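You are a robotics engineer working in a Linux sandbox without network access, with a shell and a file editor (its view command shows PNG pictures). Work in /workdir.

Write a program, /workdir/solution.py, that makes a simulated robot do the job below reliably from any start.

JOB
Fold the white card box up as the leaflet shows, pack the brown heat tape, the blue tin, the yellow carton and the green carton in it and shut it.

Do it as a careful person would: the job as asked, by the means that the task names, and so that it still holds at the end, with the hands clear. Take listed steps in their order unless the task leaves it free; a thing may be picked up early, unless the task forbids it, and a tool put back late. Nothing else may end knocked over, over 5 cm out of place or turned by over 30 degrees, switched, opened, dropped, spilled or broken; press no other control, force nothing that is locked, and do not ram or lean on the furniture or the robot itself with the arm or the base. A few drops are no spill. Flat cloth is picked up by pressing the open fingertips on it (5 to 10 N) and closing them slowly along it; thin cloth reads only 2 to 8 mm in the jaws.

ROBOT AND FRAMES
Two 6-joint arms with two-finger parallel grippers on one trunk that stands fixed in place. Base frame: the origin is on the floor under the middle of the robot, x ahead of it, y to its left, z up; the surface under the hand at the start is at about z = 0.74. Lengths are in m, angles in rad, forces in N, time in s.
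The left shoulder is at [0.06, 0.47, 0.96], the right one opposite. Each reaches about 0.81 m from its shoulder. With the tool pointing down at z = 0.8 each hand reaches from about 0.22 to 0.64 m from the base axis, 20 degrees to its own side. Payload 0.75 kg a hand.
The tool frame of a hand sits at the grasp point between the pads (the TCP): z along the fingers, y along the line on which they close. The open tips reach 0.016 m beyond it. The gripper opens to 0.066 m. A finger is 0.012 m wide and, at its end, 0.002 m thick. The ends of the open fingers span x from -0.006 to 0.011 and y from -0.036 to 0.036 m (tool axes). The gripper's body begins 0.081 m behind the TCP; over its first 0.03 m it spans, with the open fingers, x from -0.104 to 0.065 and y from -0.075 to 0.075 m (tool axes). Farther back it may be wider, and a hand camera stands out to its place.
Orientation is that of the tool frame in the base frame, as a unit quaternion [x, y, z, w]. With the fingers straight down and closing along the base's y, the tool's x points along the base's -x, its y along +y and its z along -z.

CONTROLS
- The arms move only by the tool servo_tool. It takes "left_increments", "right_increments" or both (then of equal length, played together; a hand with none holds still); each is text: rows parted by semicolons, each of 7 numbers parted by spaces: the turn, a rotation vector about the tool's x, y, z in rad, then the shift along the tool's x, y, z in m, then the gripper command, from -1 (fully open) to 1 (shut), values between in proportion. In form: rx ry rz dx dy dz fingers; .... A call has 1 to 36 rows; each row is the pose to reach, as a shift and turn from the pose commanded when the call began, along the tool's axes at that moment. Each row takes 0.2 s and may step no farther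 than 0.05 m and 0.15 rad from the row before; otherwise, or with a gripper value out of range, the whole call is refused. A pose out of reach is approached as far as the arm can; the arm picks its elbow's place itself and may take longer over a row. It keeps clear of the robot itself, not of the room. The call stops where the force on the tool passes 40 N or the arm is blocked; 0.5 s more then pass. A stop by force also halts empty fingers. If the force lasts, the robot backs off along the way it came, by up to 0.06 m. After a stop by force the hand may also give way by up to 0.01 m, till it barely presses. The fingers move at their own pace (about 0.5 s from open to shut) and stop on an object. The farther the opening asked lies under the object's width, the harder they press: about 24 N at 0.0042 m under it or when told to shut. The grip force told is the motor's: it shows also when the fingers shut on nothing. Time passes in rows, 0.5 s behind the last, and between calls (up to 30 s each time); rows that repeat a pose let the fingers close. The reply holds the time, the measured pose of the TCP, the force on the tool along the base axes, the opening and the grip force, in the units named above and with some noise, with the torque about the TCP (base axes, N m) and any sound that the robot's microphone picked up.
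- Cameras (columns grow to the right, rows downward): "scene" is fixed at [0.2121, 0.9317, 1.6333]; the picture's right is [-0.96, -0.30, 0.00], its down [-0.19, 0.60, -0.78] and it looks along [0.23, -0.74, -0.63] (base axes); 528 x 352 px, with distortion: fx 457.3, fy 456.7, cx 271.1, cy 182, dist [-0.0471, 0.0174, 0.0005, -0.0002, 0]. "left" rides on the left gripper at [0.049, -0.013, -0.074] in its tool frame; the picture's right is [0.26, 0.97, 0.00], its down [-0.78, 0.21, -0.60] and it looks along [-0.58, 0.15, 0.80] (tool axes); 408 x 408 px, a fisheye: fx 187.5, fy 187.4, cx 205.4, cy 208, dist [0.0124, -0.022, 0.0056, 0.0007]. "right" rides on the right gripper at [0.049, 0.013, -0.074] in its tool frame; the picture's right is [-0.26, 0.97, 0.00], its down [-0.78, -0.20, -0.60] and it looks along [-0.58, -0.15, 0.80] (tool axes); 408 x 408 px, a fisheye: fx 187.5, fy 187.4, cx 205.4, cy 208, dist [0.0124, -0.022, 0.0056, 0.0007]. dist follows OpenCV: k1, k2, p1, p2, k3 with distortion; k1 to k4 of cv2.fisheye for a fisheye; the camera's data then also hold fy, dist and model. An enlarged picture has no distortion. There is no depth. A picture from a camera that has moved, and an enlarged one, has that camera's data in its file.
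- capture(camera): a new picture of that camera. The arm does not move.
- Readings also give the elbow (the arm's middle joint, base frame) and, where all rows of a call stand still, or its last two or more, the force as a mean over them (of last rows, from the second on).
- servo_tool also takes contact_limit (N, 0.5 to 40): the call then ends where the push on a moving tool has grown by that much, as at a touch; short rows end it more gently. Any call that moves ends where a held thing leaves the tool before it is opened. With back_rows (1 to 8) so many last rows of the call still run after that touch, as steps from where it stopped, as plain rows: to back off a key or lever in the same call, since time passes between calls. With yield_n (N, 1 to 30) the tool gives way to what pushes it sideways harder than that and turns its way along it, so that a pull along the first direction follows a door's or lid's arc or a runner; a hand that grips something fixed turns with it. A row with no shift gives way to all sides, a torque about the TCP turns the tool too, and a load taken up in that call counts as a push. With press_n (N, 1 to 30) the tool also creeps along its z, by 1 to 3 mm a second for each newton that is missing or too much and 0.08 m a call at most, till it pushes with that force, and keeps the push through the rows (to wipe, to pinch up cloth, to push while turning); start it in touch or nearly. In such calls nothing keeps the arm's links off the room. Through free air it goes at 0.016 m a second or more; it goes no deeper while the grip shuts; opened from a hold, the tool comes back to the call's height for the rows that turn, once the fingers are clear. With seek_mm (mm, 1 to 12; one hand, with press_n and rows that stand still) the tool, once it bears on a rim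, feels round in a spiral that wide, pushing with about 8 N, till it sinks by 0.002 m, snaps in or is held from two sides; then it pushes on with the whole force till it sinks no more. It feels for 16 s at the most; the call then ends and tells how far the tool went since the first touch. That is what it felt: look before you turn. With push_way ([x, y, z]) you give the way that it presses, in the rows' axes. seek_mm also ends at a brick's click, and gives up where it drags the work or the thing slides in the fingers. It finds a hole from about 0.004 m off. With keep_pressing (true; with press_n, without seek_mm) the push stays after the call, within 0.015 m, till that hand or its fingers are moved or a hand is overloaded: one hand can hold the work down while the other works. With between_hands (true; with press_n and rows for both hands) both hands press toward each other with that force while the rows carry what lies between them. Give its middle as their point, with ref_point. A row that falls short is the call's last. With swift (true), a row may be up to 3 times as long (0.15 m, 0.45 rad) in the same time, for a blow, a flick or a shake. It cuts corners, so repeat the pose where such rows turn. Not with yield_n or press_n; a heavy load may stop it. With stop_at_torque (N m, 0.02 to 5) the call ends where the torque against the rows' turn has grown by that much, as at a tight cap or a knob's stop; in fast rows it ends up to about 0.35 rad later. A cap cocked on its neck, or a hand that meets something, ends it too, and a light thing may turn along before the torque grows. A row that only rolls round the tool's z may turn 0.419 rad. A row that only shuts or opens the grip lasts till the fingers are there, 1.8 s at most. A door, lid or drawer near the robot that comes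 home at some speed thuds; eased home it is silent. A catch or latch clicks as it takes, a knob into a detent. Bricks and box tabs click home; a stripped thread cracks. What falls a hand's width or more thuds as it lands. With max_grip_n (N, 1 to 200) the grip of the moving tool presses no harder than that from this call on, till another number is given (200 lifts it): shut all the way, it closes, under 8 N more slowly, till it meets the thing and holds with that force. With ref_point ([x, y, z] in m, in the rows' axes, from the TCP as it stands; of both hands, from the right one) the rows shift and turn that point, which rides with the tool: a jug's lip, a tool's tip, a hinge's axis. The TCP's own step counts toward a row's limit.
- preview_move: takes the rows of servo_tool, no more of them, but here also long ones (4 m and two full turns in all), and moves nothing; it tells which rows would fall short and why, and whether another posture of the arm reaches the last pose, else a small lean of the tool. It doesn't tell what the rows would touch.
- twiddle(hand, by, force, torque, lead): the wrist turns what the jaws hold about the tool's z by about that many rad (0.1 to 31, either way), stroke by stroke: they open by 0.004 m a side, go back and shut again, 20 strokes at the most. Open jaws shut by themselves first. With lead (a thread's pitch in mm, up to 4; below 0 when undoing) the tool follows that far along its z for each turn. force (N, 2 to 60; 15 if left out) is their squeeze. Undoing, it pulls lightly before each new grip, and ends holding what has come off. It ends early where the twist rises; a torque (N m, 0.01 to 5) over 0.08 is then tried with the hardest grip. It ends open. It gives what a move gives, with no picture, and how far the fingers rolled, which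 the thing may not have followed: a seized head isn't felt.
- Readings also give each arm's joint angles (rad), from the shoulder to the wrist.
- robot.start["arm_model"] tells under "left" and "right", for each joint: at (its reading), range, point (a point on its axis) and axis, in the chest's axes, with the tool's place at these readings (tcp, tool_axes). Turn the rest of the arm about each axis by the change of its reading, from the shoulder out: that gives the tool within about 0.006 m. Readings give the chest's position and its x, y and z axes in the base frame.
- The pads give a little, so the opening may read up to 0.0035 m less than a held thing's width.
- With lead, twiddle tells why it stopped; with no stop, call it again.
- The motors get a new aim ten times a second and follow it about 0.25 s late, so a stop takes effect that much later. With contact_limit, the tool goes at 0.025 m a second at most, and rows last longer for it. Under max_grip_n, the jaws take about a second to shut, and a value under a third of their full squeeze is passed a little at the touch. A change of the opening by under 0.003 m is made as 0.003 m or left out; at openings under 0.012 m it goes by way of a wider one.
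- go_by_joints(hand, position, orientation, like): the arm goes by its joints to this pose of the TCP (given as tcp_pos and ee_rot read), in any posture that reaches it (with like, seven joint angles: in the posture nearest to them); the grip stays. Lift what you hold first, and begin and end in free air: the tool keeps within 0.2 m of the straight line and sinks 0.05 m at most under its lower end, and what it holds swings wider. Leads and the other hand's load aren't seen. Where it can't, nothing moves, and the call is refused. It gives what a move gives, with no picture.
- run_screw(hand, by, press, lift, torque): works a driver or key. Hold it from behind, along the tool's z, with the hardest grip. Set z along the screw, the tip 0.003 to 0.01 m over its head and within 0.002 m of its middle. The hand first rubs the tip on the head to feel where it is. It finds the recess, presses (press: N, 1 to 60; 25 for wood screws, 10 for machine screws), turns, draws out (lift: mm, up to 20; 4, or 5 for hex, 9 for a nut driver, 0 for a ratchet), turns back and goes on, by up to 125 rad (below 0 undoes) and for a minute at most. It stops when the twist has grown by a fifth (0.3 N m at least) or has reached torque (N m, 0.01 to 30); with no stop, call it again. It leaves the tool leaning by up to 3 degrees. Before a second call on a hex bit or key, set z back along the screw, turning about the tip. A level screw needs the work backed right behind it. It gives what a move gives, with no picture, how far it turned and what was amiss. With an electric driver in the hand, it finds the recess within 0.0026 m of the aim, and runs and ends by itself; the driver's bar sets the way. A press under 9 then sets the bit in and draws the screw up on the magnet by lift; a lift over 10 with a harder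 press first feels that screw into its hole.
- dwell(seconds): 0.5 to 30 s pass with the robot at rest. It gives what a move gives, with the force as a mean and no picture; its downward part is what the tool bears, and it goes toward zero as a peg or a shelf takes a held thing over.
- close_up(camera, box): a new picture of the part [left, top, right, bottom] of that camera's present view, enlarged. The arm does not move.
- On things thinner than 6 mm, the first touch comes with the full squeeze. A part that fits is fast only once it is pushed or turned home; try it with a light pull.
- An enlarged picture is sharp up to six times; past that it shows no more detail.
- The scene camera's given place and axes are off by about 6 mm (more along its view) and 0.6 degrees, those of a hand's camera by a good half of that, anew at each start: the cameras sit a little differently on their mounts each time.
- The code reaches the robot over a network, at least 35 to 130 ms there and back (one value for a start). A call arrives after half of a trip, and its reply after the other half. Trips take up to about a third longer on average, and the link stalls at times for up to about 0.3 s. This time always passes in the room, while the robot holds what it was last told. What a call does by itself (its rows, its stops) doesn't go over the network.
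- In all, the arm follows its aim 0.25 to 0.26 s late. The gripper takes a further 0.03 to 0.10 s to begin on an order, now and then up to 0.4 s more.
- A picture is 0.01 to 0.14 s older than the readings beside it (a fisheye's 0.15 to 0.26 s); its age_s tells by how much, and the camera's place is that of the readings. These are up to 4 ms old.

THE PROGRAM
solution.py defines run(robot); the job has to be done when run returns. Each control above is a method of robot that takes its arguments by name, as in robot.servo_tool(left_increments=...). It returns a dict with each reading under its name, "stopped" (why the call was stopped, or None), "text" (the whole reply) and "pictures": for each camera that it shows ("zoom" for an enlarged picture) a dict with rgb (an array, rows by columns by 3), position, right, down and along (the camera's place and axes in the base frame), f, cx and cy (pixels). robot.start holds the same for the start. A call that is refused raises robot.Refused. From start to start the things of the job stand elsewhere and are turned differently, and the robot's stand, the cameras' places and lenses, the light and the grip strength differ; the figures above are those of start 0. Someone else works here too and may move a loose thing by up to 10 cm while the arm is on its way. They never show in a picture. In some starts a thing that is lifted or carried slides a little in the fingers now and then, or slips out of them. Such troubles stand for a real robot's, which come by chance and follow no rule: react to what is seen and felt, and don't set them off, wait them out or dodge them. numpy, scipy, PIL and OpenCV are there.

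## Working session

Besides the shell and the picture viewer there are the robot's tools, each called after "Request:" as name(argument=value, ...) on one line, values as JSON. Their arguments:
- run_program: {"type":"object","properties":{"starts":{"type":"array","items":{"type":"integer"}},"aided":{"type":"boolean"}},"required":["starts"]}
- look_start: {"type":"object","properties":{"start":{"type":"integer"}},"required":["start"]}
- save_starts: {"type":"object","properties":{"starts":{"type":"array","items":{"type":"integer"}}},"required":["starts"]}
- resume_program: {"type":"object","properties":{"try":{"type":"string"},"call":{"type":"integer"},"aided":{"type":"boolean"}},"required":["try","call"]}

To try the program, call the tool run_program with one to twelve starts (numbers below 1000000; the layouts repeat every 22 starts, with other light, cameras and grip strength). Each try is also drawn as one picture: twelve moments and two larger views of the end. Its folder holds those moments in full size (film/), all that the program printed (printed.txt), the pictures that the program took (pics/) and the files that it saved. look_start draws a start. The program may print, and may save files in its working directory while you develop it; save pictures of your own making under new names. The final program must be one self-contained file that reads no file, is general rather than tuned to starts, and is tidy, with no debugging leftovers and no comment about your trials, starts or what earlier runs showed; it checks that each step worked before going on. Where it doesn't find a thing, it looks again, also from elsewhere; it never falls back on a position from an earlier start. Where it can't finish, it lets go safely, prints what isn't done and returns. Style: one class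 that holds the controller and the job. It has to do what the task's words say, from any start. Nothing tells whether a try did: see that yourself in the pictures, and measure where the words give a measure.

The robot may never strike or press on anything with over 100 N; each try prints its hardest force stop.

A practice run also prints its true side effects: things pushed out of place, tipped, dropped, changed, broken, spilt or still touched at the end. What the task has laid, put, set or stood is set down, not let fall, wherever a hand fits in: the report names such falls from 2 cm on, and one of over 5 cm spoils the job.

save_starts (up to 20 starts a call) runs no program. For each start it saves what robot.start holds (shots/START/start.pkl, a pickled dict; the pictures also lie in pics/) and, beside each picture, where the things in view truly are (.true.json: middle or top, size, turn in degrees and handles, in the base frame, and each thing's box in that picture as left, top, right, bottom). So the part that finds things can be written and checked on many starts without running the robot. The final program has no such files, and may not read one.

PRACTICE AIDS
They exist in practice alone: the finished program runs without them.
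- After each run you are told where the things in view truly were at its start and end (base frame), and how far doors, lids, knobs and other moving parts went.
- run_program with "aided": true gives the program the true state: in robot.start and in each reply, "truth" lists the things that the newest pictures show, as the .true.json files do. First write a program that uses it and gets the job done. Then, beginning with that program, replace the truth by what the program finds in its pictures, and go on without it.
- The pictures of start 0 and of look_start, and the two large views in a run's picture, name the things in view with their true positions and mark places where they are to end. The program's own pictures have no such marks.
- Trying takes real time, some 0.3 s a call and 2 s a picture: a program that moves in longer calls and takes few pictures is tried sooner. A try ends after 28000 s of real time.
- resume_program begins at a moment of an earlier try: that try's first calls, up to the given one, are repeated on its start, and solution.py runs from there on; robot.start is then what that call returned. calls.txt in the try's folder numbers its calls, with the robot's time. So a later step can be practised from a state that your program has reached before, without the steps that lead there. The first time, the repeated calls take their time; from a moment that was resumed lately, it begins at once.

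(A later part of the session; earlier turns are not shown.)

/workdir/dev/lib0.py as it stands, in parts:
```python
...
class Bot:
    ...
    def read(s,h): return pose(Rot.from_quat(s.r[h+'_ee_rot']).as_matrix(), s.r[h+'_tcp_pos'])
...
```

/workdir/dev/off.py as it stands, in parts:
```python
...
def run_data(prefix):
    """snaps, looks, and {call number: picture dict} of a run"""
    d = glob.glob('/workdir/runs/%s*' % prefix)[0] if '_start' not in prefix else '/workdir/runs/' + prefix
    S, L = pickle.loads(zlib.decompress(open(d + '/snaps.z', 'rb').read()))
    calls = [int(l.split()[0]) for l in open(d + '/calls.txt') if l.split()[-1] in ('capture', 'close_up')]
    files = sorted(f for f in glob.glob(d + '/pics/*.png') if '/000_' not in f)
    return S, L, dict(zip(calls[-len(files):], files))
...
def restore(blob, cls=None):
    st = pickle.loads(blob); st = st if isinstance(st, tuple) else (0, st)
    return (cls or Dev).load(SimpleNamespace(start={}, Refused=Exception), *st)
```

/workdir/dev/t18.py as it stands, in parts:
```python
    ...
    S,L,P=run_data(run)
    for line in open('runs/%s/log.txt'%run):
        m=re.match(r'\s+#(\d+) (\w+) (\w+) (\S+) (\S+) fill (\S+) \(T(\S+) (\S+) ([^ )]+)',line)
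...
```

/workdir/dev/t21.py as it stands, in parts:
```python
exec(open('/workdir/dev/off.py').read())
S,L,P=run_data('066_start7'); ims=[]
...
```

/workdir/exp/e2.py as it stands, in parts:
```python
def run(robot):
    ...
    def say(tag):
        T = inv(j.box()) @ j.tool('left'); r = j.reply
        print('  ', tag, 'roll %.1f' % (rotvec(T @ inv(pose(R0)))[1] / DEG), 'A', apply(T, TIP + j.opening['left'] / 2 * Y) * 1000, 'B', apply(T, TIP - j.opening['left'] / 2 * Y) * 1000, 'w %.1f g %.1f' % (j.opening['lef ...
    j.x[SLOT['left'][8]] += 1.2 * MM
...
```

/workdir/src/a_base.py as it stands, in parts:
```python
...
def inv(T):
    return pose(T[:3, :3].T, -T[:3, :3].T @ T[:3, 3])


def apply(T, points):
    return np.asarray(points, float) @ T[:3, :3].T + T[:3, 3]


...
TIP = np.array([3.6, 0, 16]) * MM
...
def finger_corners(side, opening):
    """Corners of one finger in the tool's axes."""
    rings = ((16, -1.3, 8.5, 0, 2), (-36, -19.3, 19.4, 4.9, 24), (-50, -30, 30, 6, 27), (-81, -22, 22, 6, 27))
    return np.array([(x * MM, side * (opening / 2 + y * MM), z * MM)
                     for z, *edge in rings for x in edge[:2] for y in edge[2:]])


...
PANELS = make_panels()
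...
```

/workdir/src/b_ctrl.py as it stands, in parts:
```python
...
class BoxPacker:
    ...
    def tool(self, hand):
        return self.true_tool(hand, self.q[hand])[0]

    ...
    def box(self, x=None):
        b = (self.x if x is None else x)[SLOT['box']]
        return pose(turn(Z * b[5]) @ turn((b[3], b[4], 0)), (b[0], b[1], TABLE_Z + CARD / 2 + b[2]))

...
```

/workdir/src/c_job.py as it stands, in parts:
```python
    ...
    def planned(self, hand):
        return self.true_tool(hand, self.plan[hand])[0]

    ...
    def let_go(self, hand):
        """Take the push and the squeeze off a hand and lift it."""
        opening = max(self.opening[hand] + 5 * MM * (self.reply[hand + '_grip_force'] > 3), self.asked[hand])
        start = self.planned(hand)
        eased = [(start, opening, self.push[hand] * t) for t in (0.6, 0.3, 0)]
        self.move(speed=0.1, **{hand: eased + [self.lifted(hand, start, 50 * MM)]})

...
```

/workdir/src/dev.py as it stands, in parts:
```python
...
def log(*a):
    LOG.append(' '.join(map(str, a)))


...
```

```bash
cd /workdir && cat > dev/t22.py <<'E'
"""lever strokes: actual roll, tip heights, torque"""
exec(open('/workdir/dev/off.py').read())
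for run in sys.argv[1:]:
    S,L,P=run_data(run); lines=open('runs/%s/log.txt'%run).read().split('\n'); cnt={}
    for k,line in enumerate(lines):
        m=re.match(r'\s+#(\d+) squeezed (\w)',line)
        if not m: continue
        n=int(m[1]); hand='left' if m[2]=='l' else 'right'
        res=next((l for l in L if l['n']>n),None)
        out=[]
        for c in (n-1,n):
            j=restore(S[c]); B=inv(j.box()); T=B@j.tool(hand); Tp=B@j.planned(hand)
            tips=[apply(T,finger_corners(s,j.opening[hand])[:4]) for s in (1,-1)]
            mid=apply(T,TIP); name=('inner' if mid[1]>.1 else 'side'+'-+'[int(mid[0]>0)]) if hand=='left' else ('flap' if mid[1]<-.24 else 'wing'+'-+'[int(mid[0]>0)])
            way=PANELS.way[PANELS.index[name]]; o=int(np.argmax([t.mean(0)@way for t in tips])); s=(1,-1)[o]
            roll=lambda T: np.degrees(np.arcsin(s*T[2,1]))
            tq=B[:3,:3]@j.reply[hand+'_ft_torque']@np.cross(way,Z)
            out.append('roll %.1f/%.1f A %.1f B %.1f tq %+.2f w %.1f/%.0f'%(roll(T),roll(Tp),tips[1-o][:,2].min()*1000-1.4,tips[o][:,2].min()*1000+1.4,tq,j.opening[hand]*1000,j.reply[hand+'_grip_force']))
        cnt[name]=cnt.get(name,0)+1
        if cnt[name]<=2: print(run[4:].replace('start','s'),n,name,' | '.join(out),'-> %s'%res['truth'].get(name))
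E
python3 dev/t22.py 067_start1 067_start2 067_start3 067_start4 067_start8 067_start13 067_start18
```

```text
s1 69 side- roll -3.2/-3.3 A -0.9 B -0.9 tq -0.26 w 46.2/0 | roll -3.2/-3.3 A -0.9 B -0.8 tq -0.38 w 45.1/13 -> 12.9
s1 93 side+ roll -2.9/-3.3 A -1.0 B -0.6 tq -0.40 w 46.6/0 | roll -2.8/-3.3 A -1.1 B -0.5 tq -0.36 w 42.2/10 -> 0.0
s1 100 side+ roll -2.8/-3.3 A -1.0 B -0.5 tq -0.44 w 45.5/0 | roll -2.7/-3.3 A -1.0 B -0.3 tq -0.42 w 41.1/7 -> 8.0
s1 177 inner roll -2.6/-3.3 A -0.9 B -0.5 tq -0.66 w 50.7/0 | roll -2.7/-3.3 A -0.9 B -0.5 tq -0.45 w 47.4/12 -> 9.1
s1 240 wing- roll -3.5/-3.3 A -1.2 B -0.8 tq -0.40 w 38.1/0 | roll -3.3/-3.3 A -1.2 B -0.6 tq -0.28 w 37.0/15 -> 17.5
s1 264 wing+ roll -3.5/-3.3 A -0.8 B -0.4 tq -0.37 w 37.4/0 | roll -3.3/-3.3 A -0.9 B -0.1 tq -0.37 w 33.7/7 -> 0.2
s1 271 wing+ roll -3.4/-3.3 A -0.8 B -0.4 tq -0.33 w 38.1/0 | roll -3.4/-3.3 A -0.8 B -0.1 tq -0.33 w 34.0/8 -> 1.0
s1 309 flap roll -3.1/-3.3 A -1.2 B -0.6 tq -0.41 w 37.7/0 | roll -2.9/-3.3 A -1.3 B -0.4 tq -0.13 w 36.3/14 -> 7.8
s2 48 side- roll -3.2/-3.3 A -1.1 B -1.0 tq -0.47 w 45.9/0 | roll -3.2/-3.3 A -1.2 B -1.0 tq -0.52 w 44.5/16 -> 12.8
s2 81 side+ roll -3.0/-3.3 A -1.4 B -1.1 tq -0.27 w 45.9/0 | roll -3.0/-3.3 A -1.2 B -0.6 tq -0.28 w 40.0/6 -> 0.0
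s2 88 side+ roll -3.1/-3.3 A -1.2 B -1.0 tq +0.01 w 46.2/1 | roll -3.0/-3.3 A -1.1 B -0.6 tq -0.04 w 40.3/6 -> 0.0
s3 82 side- roll -3.3/-3.3 A -0.8 B -0.8 tq -0.47 w 46.8/2 | roll -3.2/-3.3 A -0.9 B -0.5 tq -0.52 w 39.2/2 -> 12.9
s3 106 side+ roll -2.9/-3.3 A -1.1 B -0.7 tq -0.37 w 46.2/0 | roll -2.6/-3.3 A -1.1 B -0.3 tq -0.35 w 40.9/8 -> 7.8
s3 113 side+ roll -2.6/-3.3 A -0.9 B -0.3 tq -0.39 w 45.4/0 | roll -2.5/-3.3 A -0.7 B 0.2 tq +0.10 w 39.8/7 -> 15.5
s3 192 inner roll -2.7/-3.3 A -1.0 B -0.7 tq -0.63 w 50.4/0 | roll -2.6/-3.3 A -1.0 B -0.5 tq -0.53 w 48.2/17 -> 11.3
s3 243 wing- roll -3.0/-3.3 A -1.3 B -0.5 tq -0.50 w 38.1/0 | roll -3.0/-3.3 A -1.1 B -0.2 tq -0.26 w 34.2/12 -> 16.8
s3 267 wing+ roll -3.4/-3.3 A -1.3 B -0.8 tq -0.40 w 38.1/0 | roll -3.2/-3.3 A -1.5 B -0.6 tq -0.34 w 33.0/8 -> 1.7
s3 274 wing+ roll -3.6/-3.3 A -1.4 B -1.1 tq -0.35 w 38.6/0 | roll -3.1/-3.3 A -1.3 B -0.5 tq -0.02 w 33.6/8 -> 9.0
s4 65 side- roll -3.3/-3.3 A -0.7 B -0.6 tq -0.40 w 45.4/0 | roll -3.0/-3.3 A -0.8 B -0.5 tq -0.68 w 44.5/17 -> 12.6
s4 89 side+ roll -2.9/-3.3 A -0.8 B -0.5 tq -0.23 w 47.4/1 | roll -2.9/-3.3 A -0.8 B -0.2 tq -0.05 w 41.0/9 -> 3.5
s4 96 side+ roll -3.0/-3.3 A -0.9 B -0.6 tq -0.13 w 46.4/1 | roll -2.8/-3.3 A -0.8 B 0.0 tq -0.12 w 39.4/5 -> 3.9
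s4 222 inner roll -3.2/-3.3 A -0.8 B -1.0 tq -0.22 w 50.9/0 | roll -3.1/-3.3 A -0.9 B -0.9 tq -0.42 w 49.3/15 -> 8.8
s4 280 wing- roll -3.4/-3.3 A -1.0 B -0.6 tq -0.46 w 38.4/0 | roll -3.3/-3.3 A -1.0 B -0.4 tq -0.35 w 36.2/15 -> 0.3
s4 287 wing- roll -3.3/-3.3 A -1.0 B -0.5 tq -0.47 w 38.4/0 | roll -3.4/-3.3 A -1.0 B -0.5 tq -0.35 w 36.8/16 -> 0.3
s8 48 side- roll -2.8/-3.3 A -0.3 B 0.1 tq -0.56 w 45.4/0 | roll -2.9/-3.3 A -0.3 B 0.2 tq -0.43 w 42.6/15 -> 13.3
s8 72 side+ roll -3.1/-3.3 A -0.3 B -0.1 tq -0.31 w 46.2/1 | roll -2.8/-3.3 A -0.5 B 0.2 tq -0.02 w 40.2/6 -> 4.1
s8 79 side+ roll -2.5/-3.3 A 1.2 B 1.9 tq +0.11 w 46.1/2 | roll -2.4/-3.3 A 1.0 B 2.1 tq +0.29 w 38.1/2 -> 3.5
s8 156 inner roll -3.1/-3.3 A -0.4 B -0.5 tq -0.23 w 50.6/0 | roll -2.9/-3.3 A -0.5 B -0.3 tq -0.52 w 49.3/15 -> 10.2
s8 206 wing- roll -2.9/-3.3 A -0.8 B -0.0 tq -0.47 w 37.9/0 | roll -3.0/-3.3 A -0.8 B -0.0 tq -0.43 w 36.5/15 -> 16.6
s8 230 wing+ roll -3.1/-3.3 A -0.6 B -0.0 tq -0.35 w 37.9/0 | roll -2.8/-3.3 A -0.5 B 0.6 tq -0.35 w 33.4/9 -> 0.2
s8 237 wing+ roll -3.0/-3.3 A -0.7 B 0.0 tq -0.33 w 37.4/0 | roll -3.0/-3.3 A -0.7 B 0.2 tq -0.01 w 33.0/9 -> 0.8
s13 50 side- roll -3.2/-3.3 A -1.0 B -0.9 tq -0.31 w 46.4/1 | roll -3.0/-3.3 A -1.0 B -0.5 tq -0.57 w 41.0/9 -> 13.8
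s13 74 side+ roll -2.9/-3.3 A -1.3 B -1.0 tq +0.00 w 47.2/0 | roll -2.4/-3.3 A -1.1 B -0.0 tq -0.24 w 40.6/8 -> None
s13 86 side+ roll -0.4/-3.3 A -0.9 B 1.5 tq +0.44 w 44.9/0 | roll -0.1/-3.3 A -1.1 B 1.6 tq +0.19 w 40.2/5 -> 0.1
s18 66 side- roll -3.5/-3.3 A -1.0 B -1.1 tq +0.04 w 45.9/0 | roll -3.4/-3.3 A -1.1 B -1.1 tq -0.16 w 43.9/15 -> 6.5
s18 73 side- roll -3.3/-3.3 A -1.2 B -1.2 tq -0.46 w 44.9/0 | roll -3.4/-3.3 A -1.3 B -1.2 tq -0.16 w 43.6/15 -> 17.1
s18 97 side+ roll -2.9/-3.3 A -1.3 B -0.9 tq -0.41 w 45.9/0 | roll -2.6/-3.3 A -1.2 B -0.3 tq -0.30 w 39.6/6 -> 0.1
s18 104 side+ roll -3.2/-3.3 A -1.1 B -0.9 tq +0.04 w 45.9/0 | roll -2.9/-3.3 A -1.3 B -0.6 tq -0.31 w 39.6/6 -> 0.1
```

```bash
cd /workdir && ls && wc -l src/*.py
```

```text
__pycache__
dev
exp
mk.sh
pics
runs
shots
solution.py
src
start0
tmp
  437 src/a_base.py
  463 src/b_ctrl.py
  818 src/c_job.py
  144 src/dev.py
 1862 total
```

```bash
cd /workdir && cat src/a_base.py
```

```text
import re
import time
from types import SimpleNamespace

import cv2
import numpy as np
from scipy.spatial.transform import Rotation

MM, DEG = 1e-3, np.pi / 180
X, Y, Z = np.eye(3)
HANDS = ('left', 'right')
OTHER = {'left': 'right', 'right': 'left'}
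SIDE = {'left': 1, 'right': -1}
TABLE_Z = 0.74


# ---------------------------------------------------------------- poses

def unit(v):
    v = np.asarray(v, float)
    return v / np.linalg.norm(v, axis=-1, keepdims=True)


def turn(vector):
    return cv2.Rodrigues(np.asarray(vector, float))[0]


def rotvec(T):
    return Rotation.from_matrix(T[:3, :3]).as_rotvec()


def pose(R=None, p=(0, 0, 0)):
    T = np.eye(4)
    if R is not None:
        T[:3, :3] = R
    T[:3, 3] = p
    return T


def shift(v):
    return pose(None, v)


def inv(T):
    return pose(T[:3, :3].T, -T[:3, :3].T @ T[:3, 3])


def apply(T, points):
    return np.asarray(points, float) @ T[:3, :3].T + T[:3, 3]


def about(point, axis, angle):
    R = turn(np.asarray(axis, float) * angle)
    return pose(R, point - R @ point)


def gap(A, B):
    """Shift and turn that lead from pose A to pose B."""
    return np.r_[B[:3, 3] - A[:3, 3], rotvec(B @ inv(A))]


def blend(A, B, t):
    g = t * gap(A, B)
    return pose(turn(g[3:]) @ A[:3, :3], A[:3, 3] + g[:3])


def axes(z, x):
    """Tool axes with the fingers along z and the camera's side of the hand towards x."""
    z = unit(z)
    x = unit(x - z * np.dot(x, z))
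    return np.c_[x, np.cross(z, x), z]


def wrap(angle):
    return (angle + np.pi) % (2 * np.pi) - np.pi


# ---------------------------------------------------------------- arms

JOINTS = [0, 1, 3, 4, 5, 6]
STIFFNESS = np.array([48, 200, 205, 20, 37, 14.0])
JAW_MAX, WRIST_REACH = 66 * MM, 0.598
TIP = np.array([3.6, 0, 16]) * MM


def make_arm(model, chest):
    at, limits, point, axis = (np.array(model[key], float)[JOINTS] for key in ('at', 'range', 'point', 'axis'))
    tool = pose(Rotation.from_matrix(np.array(model['tool_axes']).T).as_matrix(), model['tcp'])
    return SimpleNamespace(at=at, limits=limits, point=apply(chest, point), tool=chest @ tool,
                           axis=np.array([unit(chest[:3, :3] @ a) for a in axis]))


def forward(arm, q):
    """Tool pose, Jacobian and the joints' places at these joint angles."""
    T, directions, points = np.eye(4), [], []
    for point, axis, angle in zip(arm.point, arm.axis, q - arm.at):
        directions.append(T[:3, :3] @ axis)
        points.append(T[:3, :3] @ point + T[:3, 3])
        T = T @ about(point, axis, angle)
    T, directions, points = T @ arm.tool, np.array(directions), np.array(points)
    return T, np.vstack([np.cross(directions, T[:3, 3] - points).T, directions.T]), points


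def in_reach(arm, tool):
    """Whether the wrist gets there with the elbow short of straight and the shoulder short of its stop."""
    wrist = apply(tool, -0.2 * Z) - arm.point[1]
    span = np.linalg.norm(wrist)
    return span < WRIST_REACH - 5 * MM and np.arcsin(wrist[2] / span) + np.arccos((span + 0.0036 / span) / 0.612) > 13.5 * DEG


def servo_lag(arm, q, sense):
    """How far each joint's aim has to lead it, against sag and against friction in the given sense."""
    T, _, points = forward(arm, q)
    out = np.array([np.cos(q[0]) * X + np.sin(q[0]) * np.cross(arm.axis[0], X)])[0]
    levers = (np.array([points[2], points[3], points[4], T[:3, 3]]) - points[1]) @ out
    load = levers @ (6.4, 4.4, 5.9, 3.2)
    sag = np.array([0, 0.73 - 0.16 * load, 0.08, 0, 0, 0])
    return (sag + sense * np.array([0.26, 0.26 + 0.06 * load, 0.38, 0.12, 0.12, 0.25])) * DEG


def finger_corners(side, opening):
    """Corners of one finger in the tool's axes."""
    rings = ((16, -1.3, 8.5, 0, 2), (-36, -19.3, 19.4, 4.9, 24), (-50, -30, 30, 6, 27), (-81, -22, 22, 6, 27))
    return np.array([(x * MM, side * (opening / 2 + y * MM), z * MM)
                     for z, *edge in rings for x in edge[:2] for y in edge[2:]])


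def finger_points(opening, sides=(1, -1)):
    """Points along the edges of the fingers' wedges, in the tool's axes."""
    rings = np.array([finger_corners(side, opening).reshape(4, 4, 3) for side in sides])
    t = np.linspace(0, 1, 27)[:, None, None, None]
    return (rings[:, 0] + t * (rings[:, 1] - rings[:, 0])).reshape(-1, 3)


def make_hand_body():
    """Points that fill the gripper's rail, its two camera housings and its palm, in the tool's axes."""
    blocks = (((-30, 30), (-75, 75), (-110, -81)), ((-106, -55), (-22, 22), (-135, -84)),
              ((30, 65), (-25, 25), (-100, -66)), ((-40, 40), (-40, 40), (-200, -110)), ((-30, 30), (-55, 55), (-81, -45)))
    grids = [np.meshgrid(*[np.linspace(a, b, (b - a) // 16 + 2) for a, b in block]) for block in blocks]
    return np.concatenate([np.reshape(grid, (3, -1)).T for grid in grids]) * MM


HAND_BODY = make_hand_body()


def finger_rims(opening):
    """Points on the fingertips' outline as the hand's camera sees it, with the direction of each."""
    points, directions = [], []
    for s in (1, -1):
        near, far = (np.array([x * MM, s * opening / 2, 16 * MM]) for x in (8.5, -1.3))
        for start, way, first, last, sense in ((near + s * 2 * MM * Y, (0.21, s * 0.42, -1), 2, 26, s),
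                                               (far, (-0.346, s * 0.095, -1), 2, 40, -s), (near, -X, 1.5, 8.3, -s)):
            points += [start + np.array(way) * t * MM for t in np.linspace(first, last, 14)]
            directions += [sense * unit(way)] * 14
    return np.array(points), np.array(directions)


# ---------------------------------------------------------------- cameras

def make_view(picture):
    rgb = np.asarray(picture['rgb'])
    frame = Rotation.from_matrix(np.c_[picture['right'], picture['down'], picture['along']]).as_matrix()
    return SimpleNamespace(rgb=rgb, size=np.array(rgb.shape[1::-1]), told=pose(frame, picture['position']),
                           f=np.array([picture['f'], picture.get('fy', picture['f'])]),
                           centre=np.array([picture['cx'], picture['cy']]),
                           dist=np.asarray(picture.get('dist', np.zeros(5)), float),
                           fisheye=picture.get('model') == 'fisheye')


def project(view, camera, points):
    P = apply(inv(camera), points)
    k, xy = view.dist, P[..., :2]
    if view.fisheye:
        r = np.maximum(np.linalg.norm(xy, axis=-1, keepdims=True), 1e-9)
        a = np.arctan2(r, P[..., 2:])
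        b = np.minimum(a, 1.4) ** 2
        xy = xy / r * a * (1 + b * (k[0] + b * (k[1] + b * (k[2] + b * k[3]))))
    else:
        xy = xy / np.maximum(P[..., 2:], 1e-3)
        r2 = np.minimum((xy ** 2).sum(-1, keepdims=True), 1.5)
        xy = xy * (1 + r2 * (k[0] + r2 * (k[1] + r2 * k[4]))) + 2 * xy * (xy @ k[[3, 2]])[..., None] + r2 * k[[3, 2]]
    return xy * view.f + view.centre


def project_with_slope(view, camera, points):
    pixels = project(view, camera, points)
    return pixels, np.stack([(project(view, camera, points + 1e-5 * e) - pixels) / 1e-5 for e in (X, Y, Z)], 2)


def shows(view, pixels, margin=3):
    inside = ((pixels > margin) & (pixels < view.size - 1 - margin)).all(-1)
    if view.fisheye:
        inside &= np.linalg.norm(pixels - view.centre, axis=-1) < 0.5 * view.size[0] + 10 - margin
    return inside


def sample(image, pixels):
    grid = pixels.reshape(len(pixels), -1, 2).astype(np.float32)
    values = cv2.remap(image, grid, None, cv2.INTER_LINEAR, borderMode=cv2.BORDER_REPLICATE)
    return values.reshape(pixels.shape[:-1] + image.shape[2:])


def plan_view(view, camera, centre, half, cell):
    """A level grid about a point, its pixels in the picture, and which of them are free to see."""
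    steps = np.arange(-half, half + 1) * cell
    grid = centre + np.stack([*np.meshgrid(steps, steps), np.zeros((len(steps),) * 2)], -1)
    pixels = project(view, camera, grid)
    return grid, pixels, shows(view, pixels) & (sample(view.mask, pixels) == 0)


def cast(points, eye, height):
    """Where the rays from the eye through these points meet a level plane."""
    return (eye + (points - eye) * (height - eye[2]) / np.minimum(points[:, 2:] - eye[2], -1e-3))[:, :2]


def best_match(image, kernel):
    """The greatest correlation with a kernel of odd size, and the cell that it is centred on."""
    padded = cv2.copyMakeBorder(image.astype(np.float32), *[len(kernel) // 2] * 4, cv2.BORDER_CONSTANT)
    score = cv2.matchTemplate(padded, kernel.astype(np.float32), cv2.TM_CCORR)
    return score.max(), np.unravel_index(score.argmax(), score.shape)


def find_falls(image, pixels, normals, reach, least, either=False):
    """Along each normal: the offset in pixels of the likeliest fall in the image, and its depth (0 for none)."""
    most = np.ceil(np.max(reach)) + 2
    offsets = np.arange(-most, most + 0.1, 0.5)
    along = normals[:, ::-1] * (1, -1)
    profile = sum(sample(image, (pixels + k * along)[:, None] + normals[:, None] * offsets[:, None]) for k in (-1, 0, 1)) / 3
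    fall, offsets = profile[:, :-4] - profile[:, 4:], offsets[3:-3]
    fall = np.where(np.reshape(either, (-1, 1)), np.abs(fall), fall)
    left, mid, right = fall[:, :-2], fall[:, 1:-1], fall[:, 2:]
    reach = np.reshape(reach, (-1, 1))
    peak = (mid >= left) & (mid > right) & (mid > least) & (np.abs(offsets) <= reach)
    rows, best = np.arange(len(pixels)), (peak * np.minimum(mid, 4 * least) * np.exp(-(offsets / reach) ** 2)).argmax(1)
    a, b, c = left[rows, best], mid[rows, best], right[rows, best]
    return offsets[best] + 0.25 * np.clip((c - a) / np.maximum(2 * b - a - c, 1e-6), -1, 1), b * peak[rows, best]


# ---------------------------------------------------------------- the box

CARD = 2.8 * MM
SIDE_U, EAR_V = 81.6 * MM, 68.4 * MM
FRONT = ('front', 'top', 'inner')
LOCKED = (90, 79, 101)
FRONT_SHAPES = DEG * np.array([LOCKED] + [(front, top, bend - top) for front in range(0, 76, 3) for bend in range(0, 141, 3)
                                          for top in [np.clip(0.62 * (bend - 15), 2, 60)]])
FRONT_HOLD = dict(u=0, v=-0.05, lean=40, opening=25 * MM, force=15)
FINGER_SPOTS = np.array([(138, 30, 0), (138, 55, 0), (126, -190, 0), (126, -213, 0), (0, 172, 0)]) * MM


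def blank_panels():
    """name: (parent, point on its crease, way out from the crease, outline), in mm on the flat blank.

    u runs across the blank, v from the lid to the front wall; a name that ends in + lies at positive u."""
    def both(half):
        return half + [(-u, v) for u, v in reversed(half)]

    panels = {
        'base': (None, (0, 0), (0, 1), both([(81.6, -71.6), (81.6, 71.6)])),
        'front': ('base', (0, 71.6), (0, 1), both([(82.3, 71.6), (82.3, 109.7)])),
        'top': ('front', (0, 109.7), (0, 1), both([(78.2, 109.7), (78.2, 116.4)])),
        'inner': ('top', (0, 116.4), (0, 1), both([(78.2, 116.4), (75.2, 151.5)])),
        'back': ('base', (0, -71.6), (0, -1), both([(81.3, -109.7), (81.3, -71.6)])),
        'lid': ('back', (0, -109.7), (0, -1), both([(77.3, -242.6), (77.3, -109.7)])),
        'flap': ('lid', (0, -242.6), (0, -1), both([(60.3, -271.9), (71.8, -242.6)])),
    }
    half = {
        'side': ('base', (81.6, 0), (1, 0), [(81.6, -68.4), (118.6, -68.4), (118.6, 68.4), (81.6, 68.4)]),
        'front ear': ('side', (100, 68.4), (0, 1),
                      [(84.1, 68.4), (116.8, 68.4), (116.8, 96.6), (106.8, 116.4), (84.1, 116.4)]),
        'back ear': ('side', (100, -68.4), (0, -1),
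                     [(84.1, -113.2), (106.8, -113.2), (116.8, -93.2), (116.8, -68.4), (84.1, -68.4)]),
        'wing': ('lid', (77.3, -176), (1, 0), [(77.3, -235), (106.6, -223.9), (106.6, -148), (101, -136.9),
                                               (94.7, -127.7), (88.4, -120.6), (83, -116.9), (77.3, -115.8)]),
    }
    for name, (parent, point, way, outline) in half.items():
        for s, mark in ((1, '+'), (-1, '-')):
            panels[name + mark] = (parent + mark if parent == 'side' else parent, (s * point[0], point[1]),
                                   (s * way[0], way[1]), [(s * u, v) for u, v in outline[::s]])
    return panels


def make_panels():
    """The box as rigid panels on creases; its frame sits in the middle of the base's thickness."""
    drawn = blank_panels()
    names = list(drawn)
    P = SimpleNamespace(names=names, index={name: i for i, name in enumerate(names)})
    P.parent = [P.index.get(p[0]) for p in drawn.values()]
    P.pivot = np.array([[*p[1], 0] for p in drawn.values()]) * MM
    P.way = np.array([[*p[2], 0] for p in drawn.values()], float)
    P.axis = np.cross(P.way, Z)
    P.outline = [np.array(p[3]) * MM for p in drawn.values()]
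    P.outward = [np.array([unit((b - a)[::-1] * (1, -1)) for a, b in zip(o, np.roll(o, -1, 0))]) for o in P.outline]
    rings = [np.concatenate([np.linspace(a, b, 6, endpoint=False) for a, b in zip(o, np.roll(o, -1, 0))]) for o in P.outline]
    P.faces = [np.array([np.c_[ring, np.full(len(ring), w)] for w in (-CARD / 2, CARD / 2)]) for ring in rings]
    P.moved_by = np.zeros((len(names),) * 2)
    for i in range(1, len(names)):
        P.moved_by[i] = P.moved_by[P.parent[i]]
        P.moved_by[i, i] = 1
    return P


PANELS = make_panels()


def covers(i, points, grow=0.0):
    outward = PANELS.outward[i]
    return (points[:, :2] @ outward.T - (PANELS.outline[i] * outward).sum(1) < grow).all(1)


def make_rims():
    """Points along the panels' rims on the flat blank; those on a crease name the panel that turns about it."""
    lines = [(i, a, b) for i, o in enumerate(PANELS.outline) for a, b in zip(o, np.roll(o, -1, 0))]
    for u in (26.4, -62.6):
        slot = np.array([(u, 62.6), (u, 67.2), (u + 36.2, 67.2), (u + 36.2, 62.6)]) * MM
        lines += [(0, a, b) for a, b in zip(slot, np.roll(slot, -1, 0))]
        lines.append((PANELS.index['inner'], np.array([u + 33, 154.5]) * MM, np.array([u + 3, 154.5]) * MM))
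    rims = []
    for i, a, b in lines:
        along, n = unit(b - a), max(1, int(np.linalg.norm(b - a) / (4 * MM)))
        for p in a + (b - a) * ((np.arange(n) + 0.5) / n)[:, None]:
            beyond = (p + 0.5 * MM * along[::-1] * (1, -1))[None]
            across = [j for j in range(len(PANELS.names)) if j != i and covers(j, beyond)[0]]
            crease = 0 if not across else i if PANELS.parent[i] == across[0] else across[0]
            if not (0.15 < p[1] < 0.153 and 0.025 < abs(p[0]) < 0.064):
                rims.append([i, crease, *p, 0, *along, 0])
    rims = np.array(rims)
    return SimpleNamespace(panel=rims[:, 0].astype(int), crease=rims[:, 1].astype(int), at=rims[:, 2:5], along=rims[:, 5:])


RIMS = make_rims()


def panel_frames(box, folds):
    """For each panel, the map from the flat blank to where it is now."""
    frames = [box]
    for i in range(1, len(PANELS.names)):
        frames.append(frames[PANELS.parent[i]] @ about(PANELS.pivot[i], PANELS.axis[i], folds[i]))
    return np.array(frames)


def hidden_by_box(frames, eye, points, own=None, grow=0.5 * MM):
    hidden = np.zeros(len(points), bool)
    for i, frame in enumerate(frames):
        back = inv(frame)
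        e, p = apply(back, eye), apply(back, points)
        for w in (-0.45 * CARD, 0.45 * CARD):
            t = (w - e[2]) / (p[:, 2] - e[2] + 1e-12)
            hidden |= (t > 0) & (t < 0.998) & covers(i, e + t[:, None] * (p - e), grow) & (own != i)
    return hidden


def seen_rims(frames, eye, only=None):
    """The box's visible outlines: cut rims of the faces that look at the eye, and creases that turn away from it.

    Gives their places, directions along and outward, panels, and whether card lies against card there."""
    pivots = np.einsum('nij,nj->ni', frames[:, :3, :3], PANELS.pivot) + frames[:, :3, 3]
    heights = ((eye - pivots) * frames[:, :3, 2]).sum(1)
    turns_away = heights * heights[[0] + PANELS.parent[1:]] < 0
    pick = (RIMS.crease == 0) | (RIMS.crease == RIMS.panel) & turns_away[RIMS.panel]
    if only is not None:
        pick &= only[RIMS.panel]
    panel, cut = RIMS.panel[pick], RIMS.crease[pick] == 0
    R = frames[panel, :3, :3]
    points = np.einsum('nij,nj->ni', R, RIMS.at[pick]) + frames[panel, :3, 3]
    along = np.einsum('nij,nj->ni', R, RIMS.along[pick])
    rays, beyond = unit(points - eye), np.cross(along, R[:, :, 2])
    outward = unit(np.cross(along, rays))
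    outward *= np.sign((outward * beyond).sum(1))[:, None]
    points = points + np.where(cut[:, None], np.sign(heights[panel])[:, None] * R[:, :, 2], outward) * CARD / 2
    seen = ~hidden_by_box(frames, eye, points + ~cut[:, None] * outward * 1.5 * MM, panel)
    flutes = cut & ((rays * beyond).sum(1) < -0.25)
    seen &= ~cut | flutes | (np.abs((rays * R[:, :, 2]).sum(1)) > 0.04)
    faint = ~flutes & hidden_by_box(frames, eye, points + 2 * MM * outward + rays, panel)
    return points[seen], along[seen], outward[seen], panel[seen], faint[seen]


def silhouette(view, camera, frames, only):
    """Where these panels cover the picture."""
    image = np.zeros(view.rgb.shape[:2], np.uint8)
    for i in np.flatnonzero(only):
        pixels = project(view, camera, apply(frames[i], PANELS.faces[i]))
        for face in np.round(8 * np.clip(pixels, -2000, 2000)).astype(np.int32):
            cv2.fillPoly(image, [face], 1, shift=3)
    return image


def distance_to_box(frames, points):
    """How near the nearest of these points comes to the card."""
    least = np.inf
    for frame, outline, outward in zip(frames, PANELS.outline, PANELS.outward):
        p = apply(inv(frame), points)
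        beside = np.maximum((p[:, :2] @ outward.T - (outline * outward).sum(1)).max(1), 0)
        least = min(least, np.hypot(beside, np.maximum(np.abs(p[:, 2]) - CARD / 2, 0)).min())
    return least


# ---------------------------------------------------------------- the things to pack

ITEM_HEIGHT, CARRY, ITEM_GRIP = 16 * MM, 47 * MM, 18


def make_items():
    """Each with its outline (x along its length), its place in the box, and a test of its colour.

    The tests take log(red / green) and log(green / blue) against the white card and are positive on the thing."""
    def yellowish(r, g):
        return g - 0.62 - 3 * np.maximum(r - 0.2, 0)

    circle = np.array([(np.cos(a), np.sin(a)) for a in np.arange(20) * np.pi / 10])
    square = np.array([(1, 1), (-1, 1), (-1, -1), (1, -1)])
    listed = (('brown heat tape', circle, (47, 47), 30, (-30, 28), lambda r, g: np.min([2 * (r - 0.6 * g - 0.07), g, 0.5 - r], 0)),
              ('blue tin', circle, (45, 45), 0, (31, 29), lambda r, g: np.minimum(-r - 0.14, 0.02 - g)),
              ('yellow carton', square, (56, 34), 0, (-31, -30), lambda r, g: yellowish(r, g) / 3),
              ('green carton', square, (62, 38), 0, (31, -30), lambda r, g: np.minimum(-r - 0.08, g - 0.04)))
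    return [SimpleNamespace(name=name, round=shape is circle, outline=shape * size * MM / 2, width=size[1] * MM,
                            hole=hole * MM, span=(hole + 6 if hole else 16) * MM,
                            slot=np.array(slot) * MM, colour=colour, pose=None)
            for name, shape, size, hole, slot, colour in listed]


def item_corners(item, place, height=0.0):
    return apply(place, np.c_[item.outline, np.full(len(item.outline), height)])


def item_rim(item, place):
    corners = item_corners(item, place)
    return np.concatenate([t * corners + (1 - t) * np.roll(corners, 1, 0) for t in np.arange(0, 1, 1 if item.round else 0.2)])


def distance_to_item(item, points, place=None):
    p = apply(inv(item.pose if place is None else place), points)
    if item.round:
        beside = np.linalg.norm(p[:, :2], axis=1) - item.width / 2
    else:
        beside = (np.abs(p[:, :2]) - item.outline[0]).max(1)
    return np.maximum(beside, p[:, 2] - ITEM_HEIGHT).min()
```

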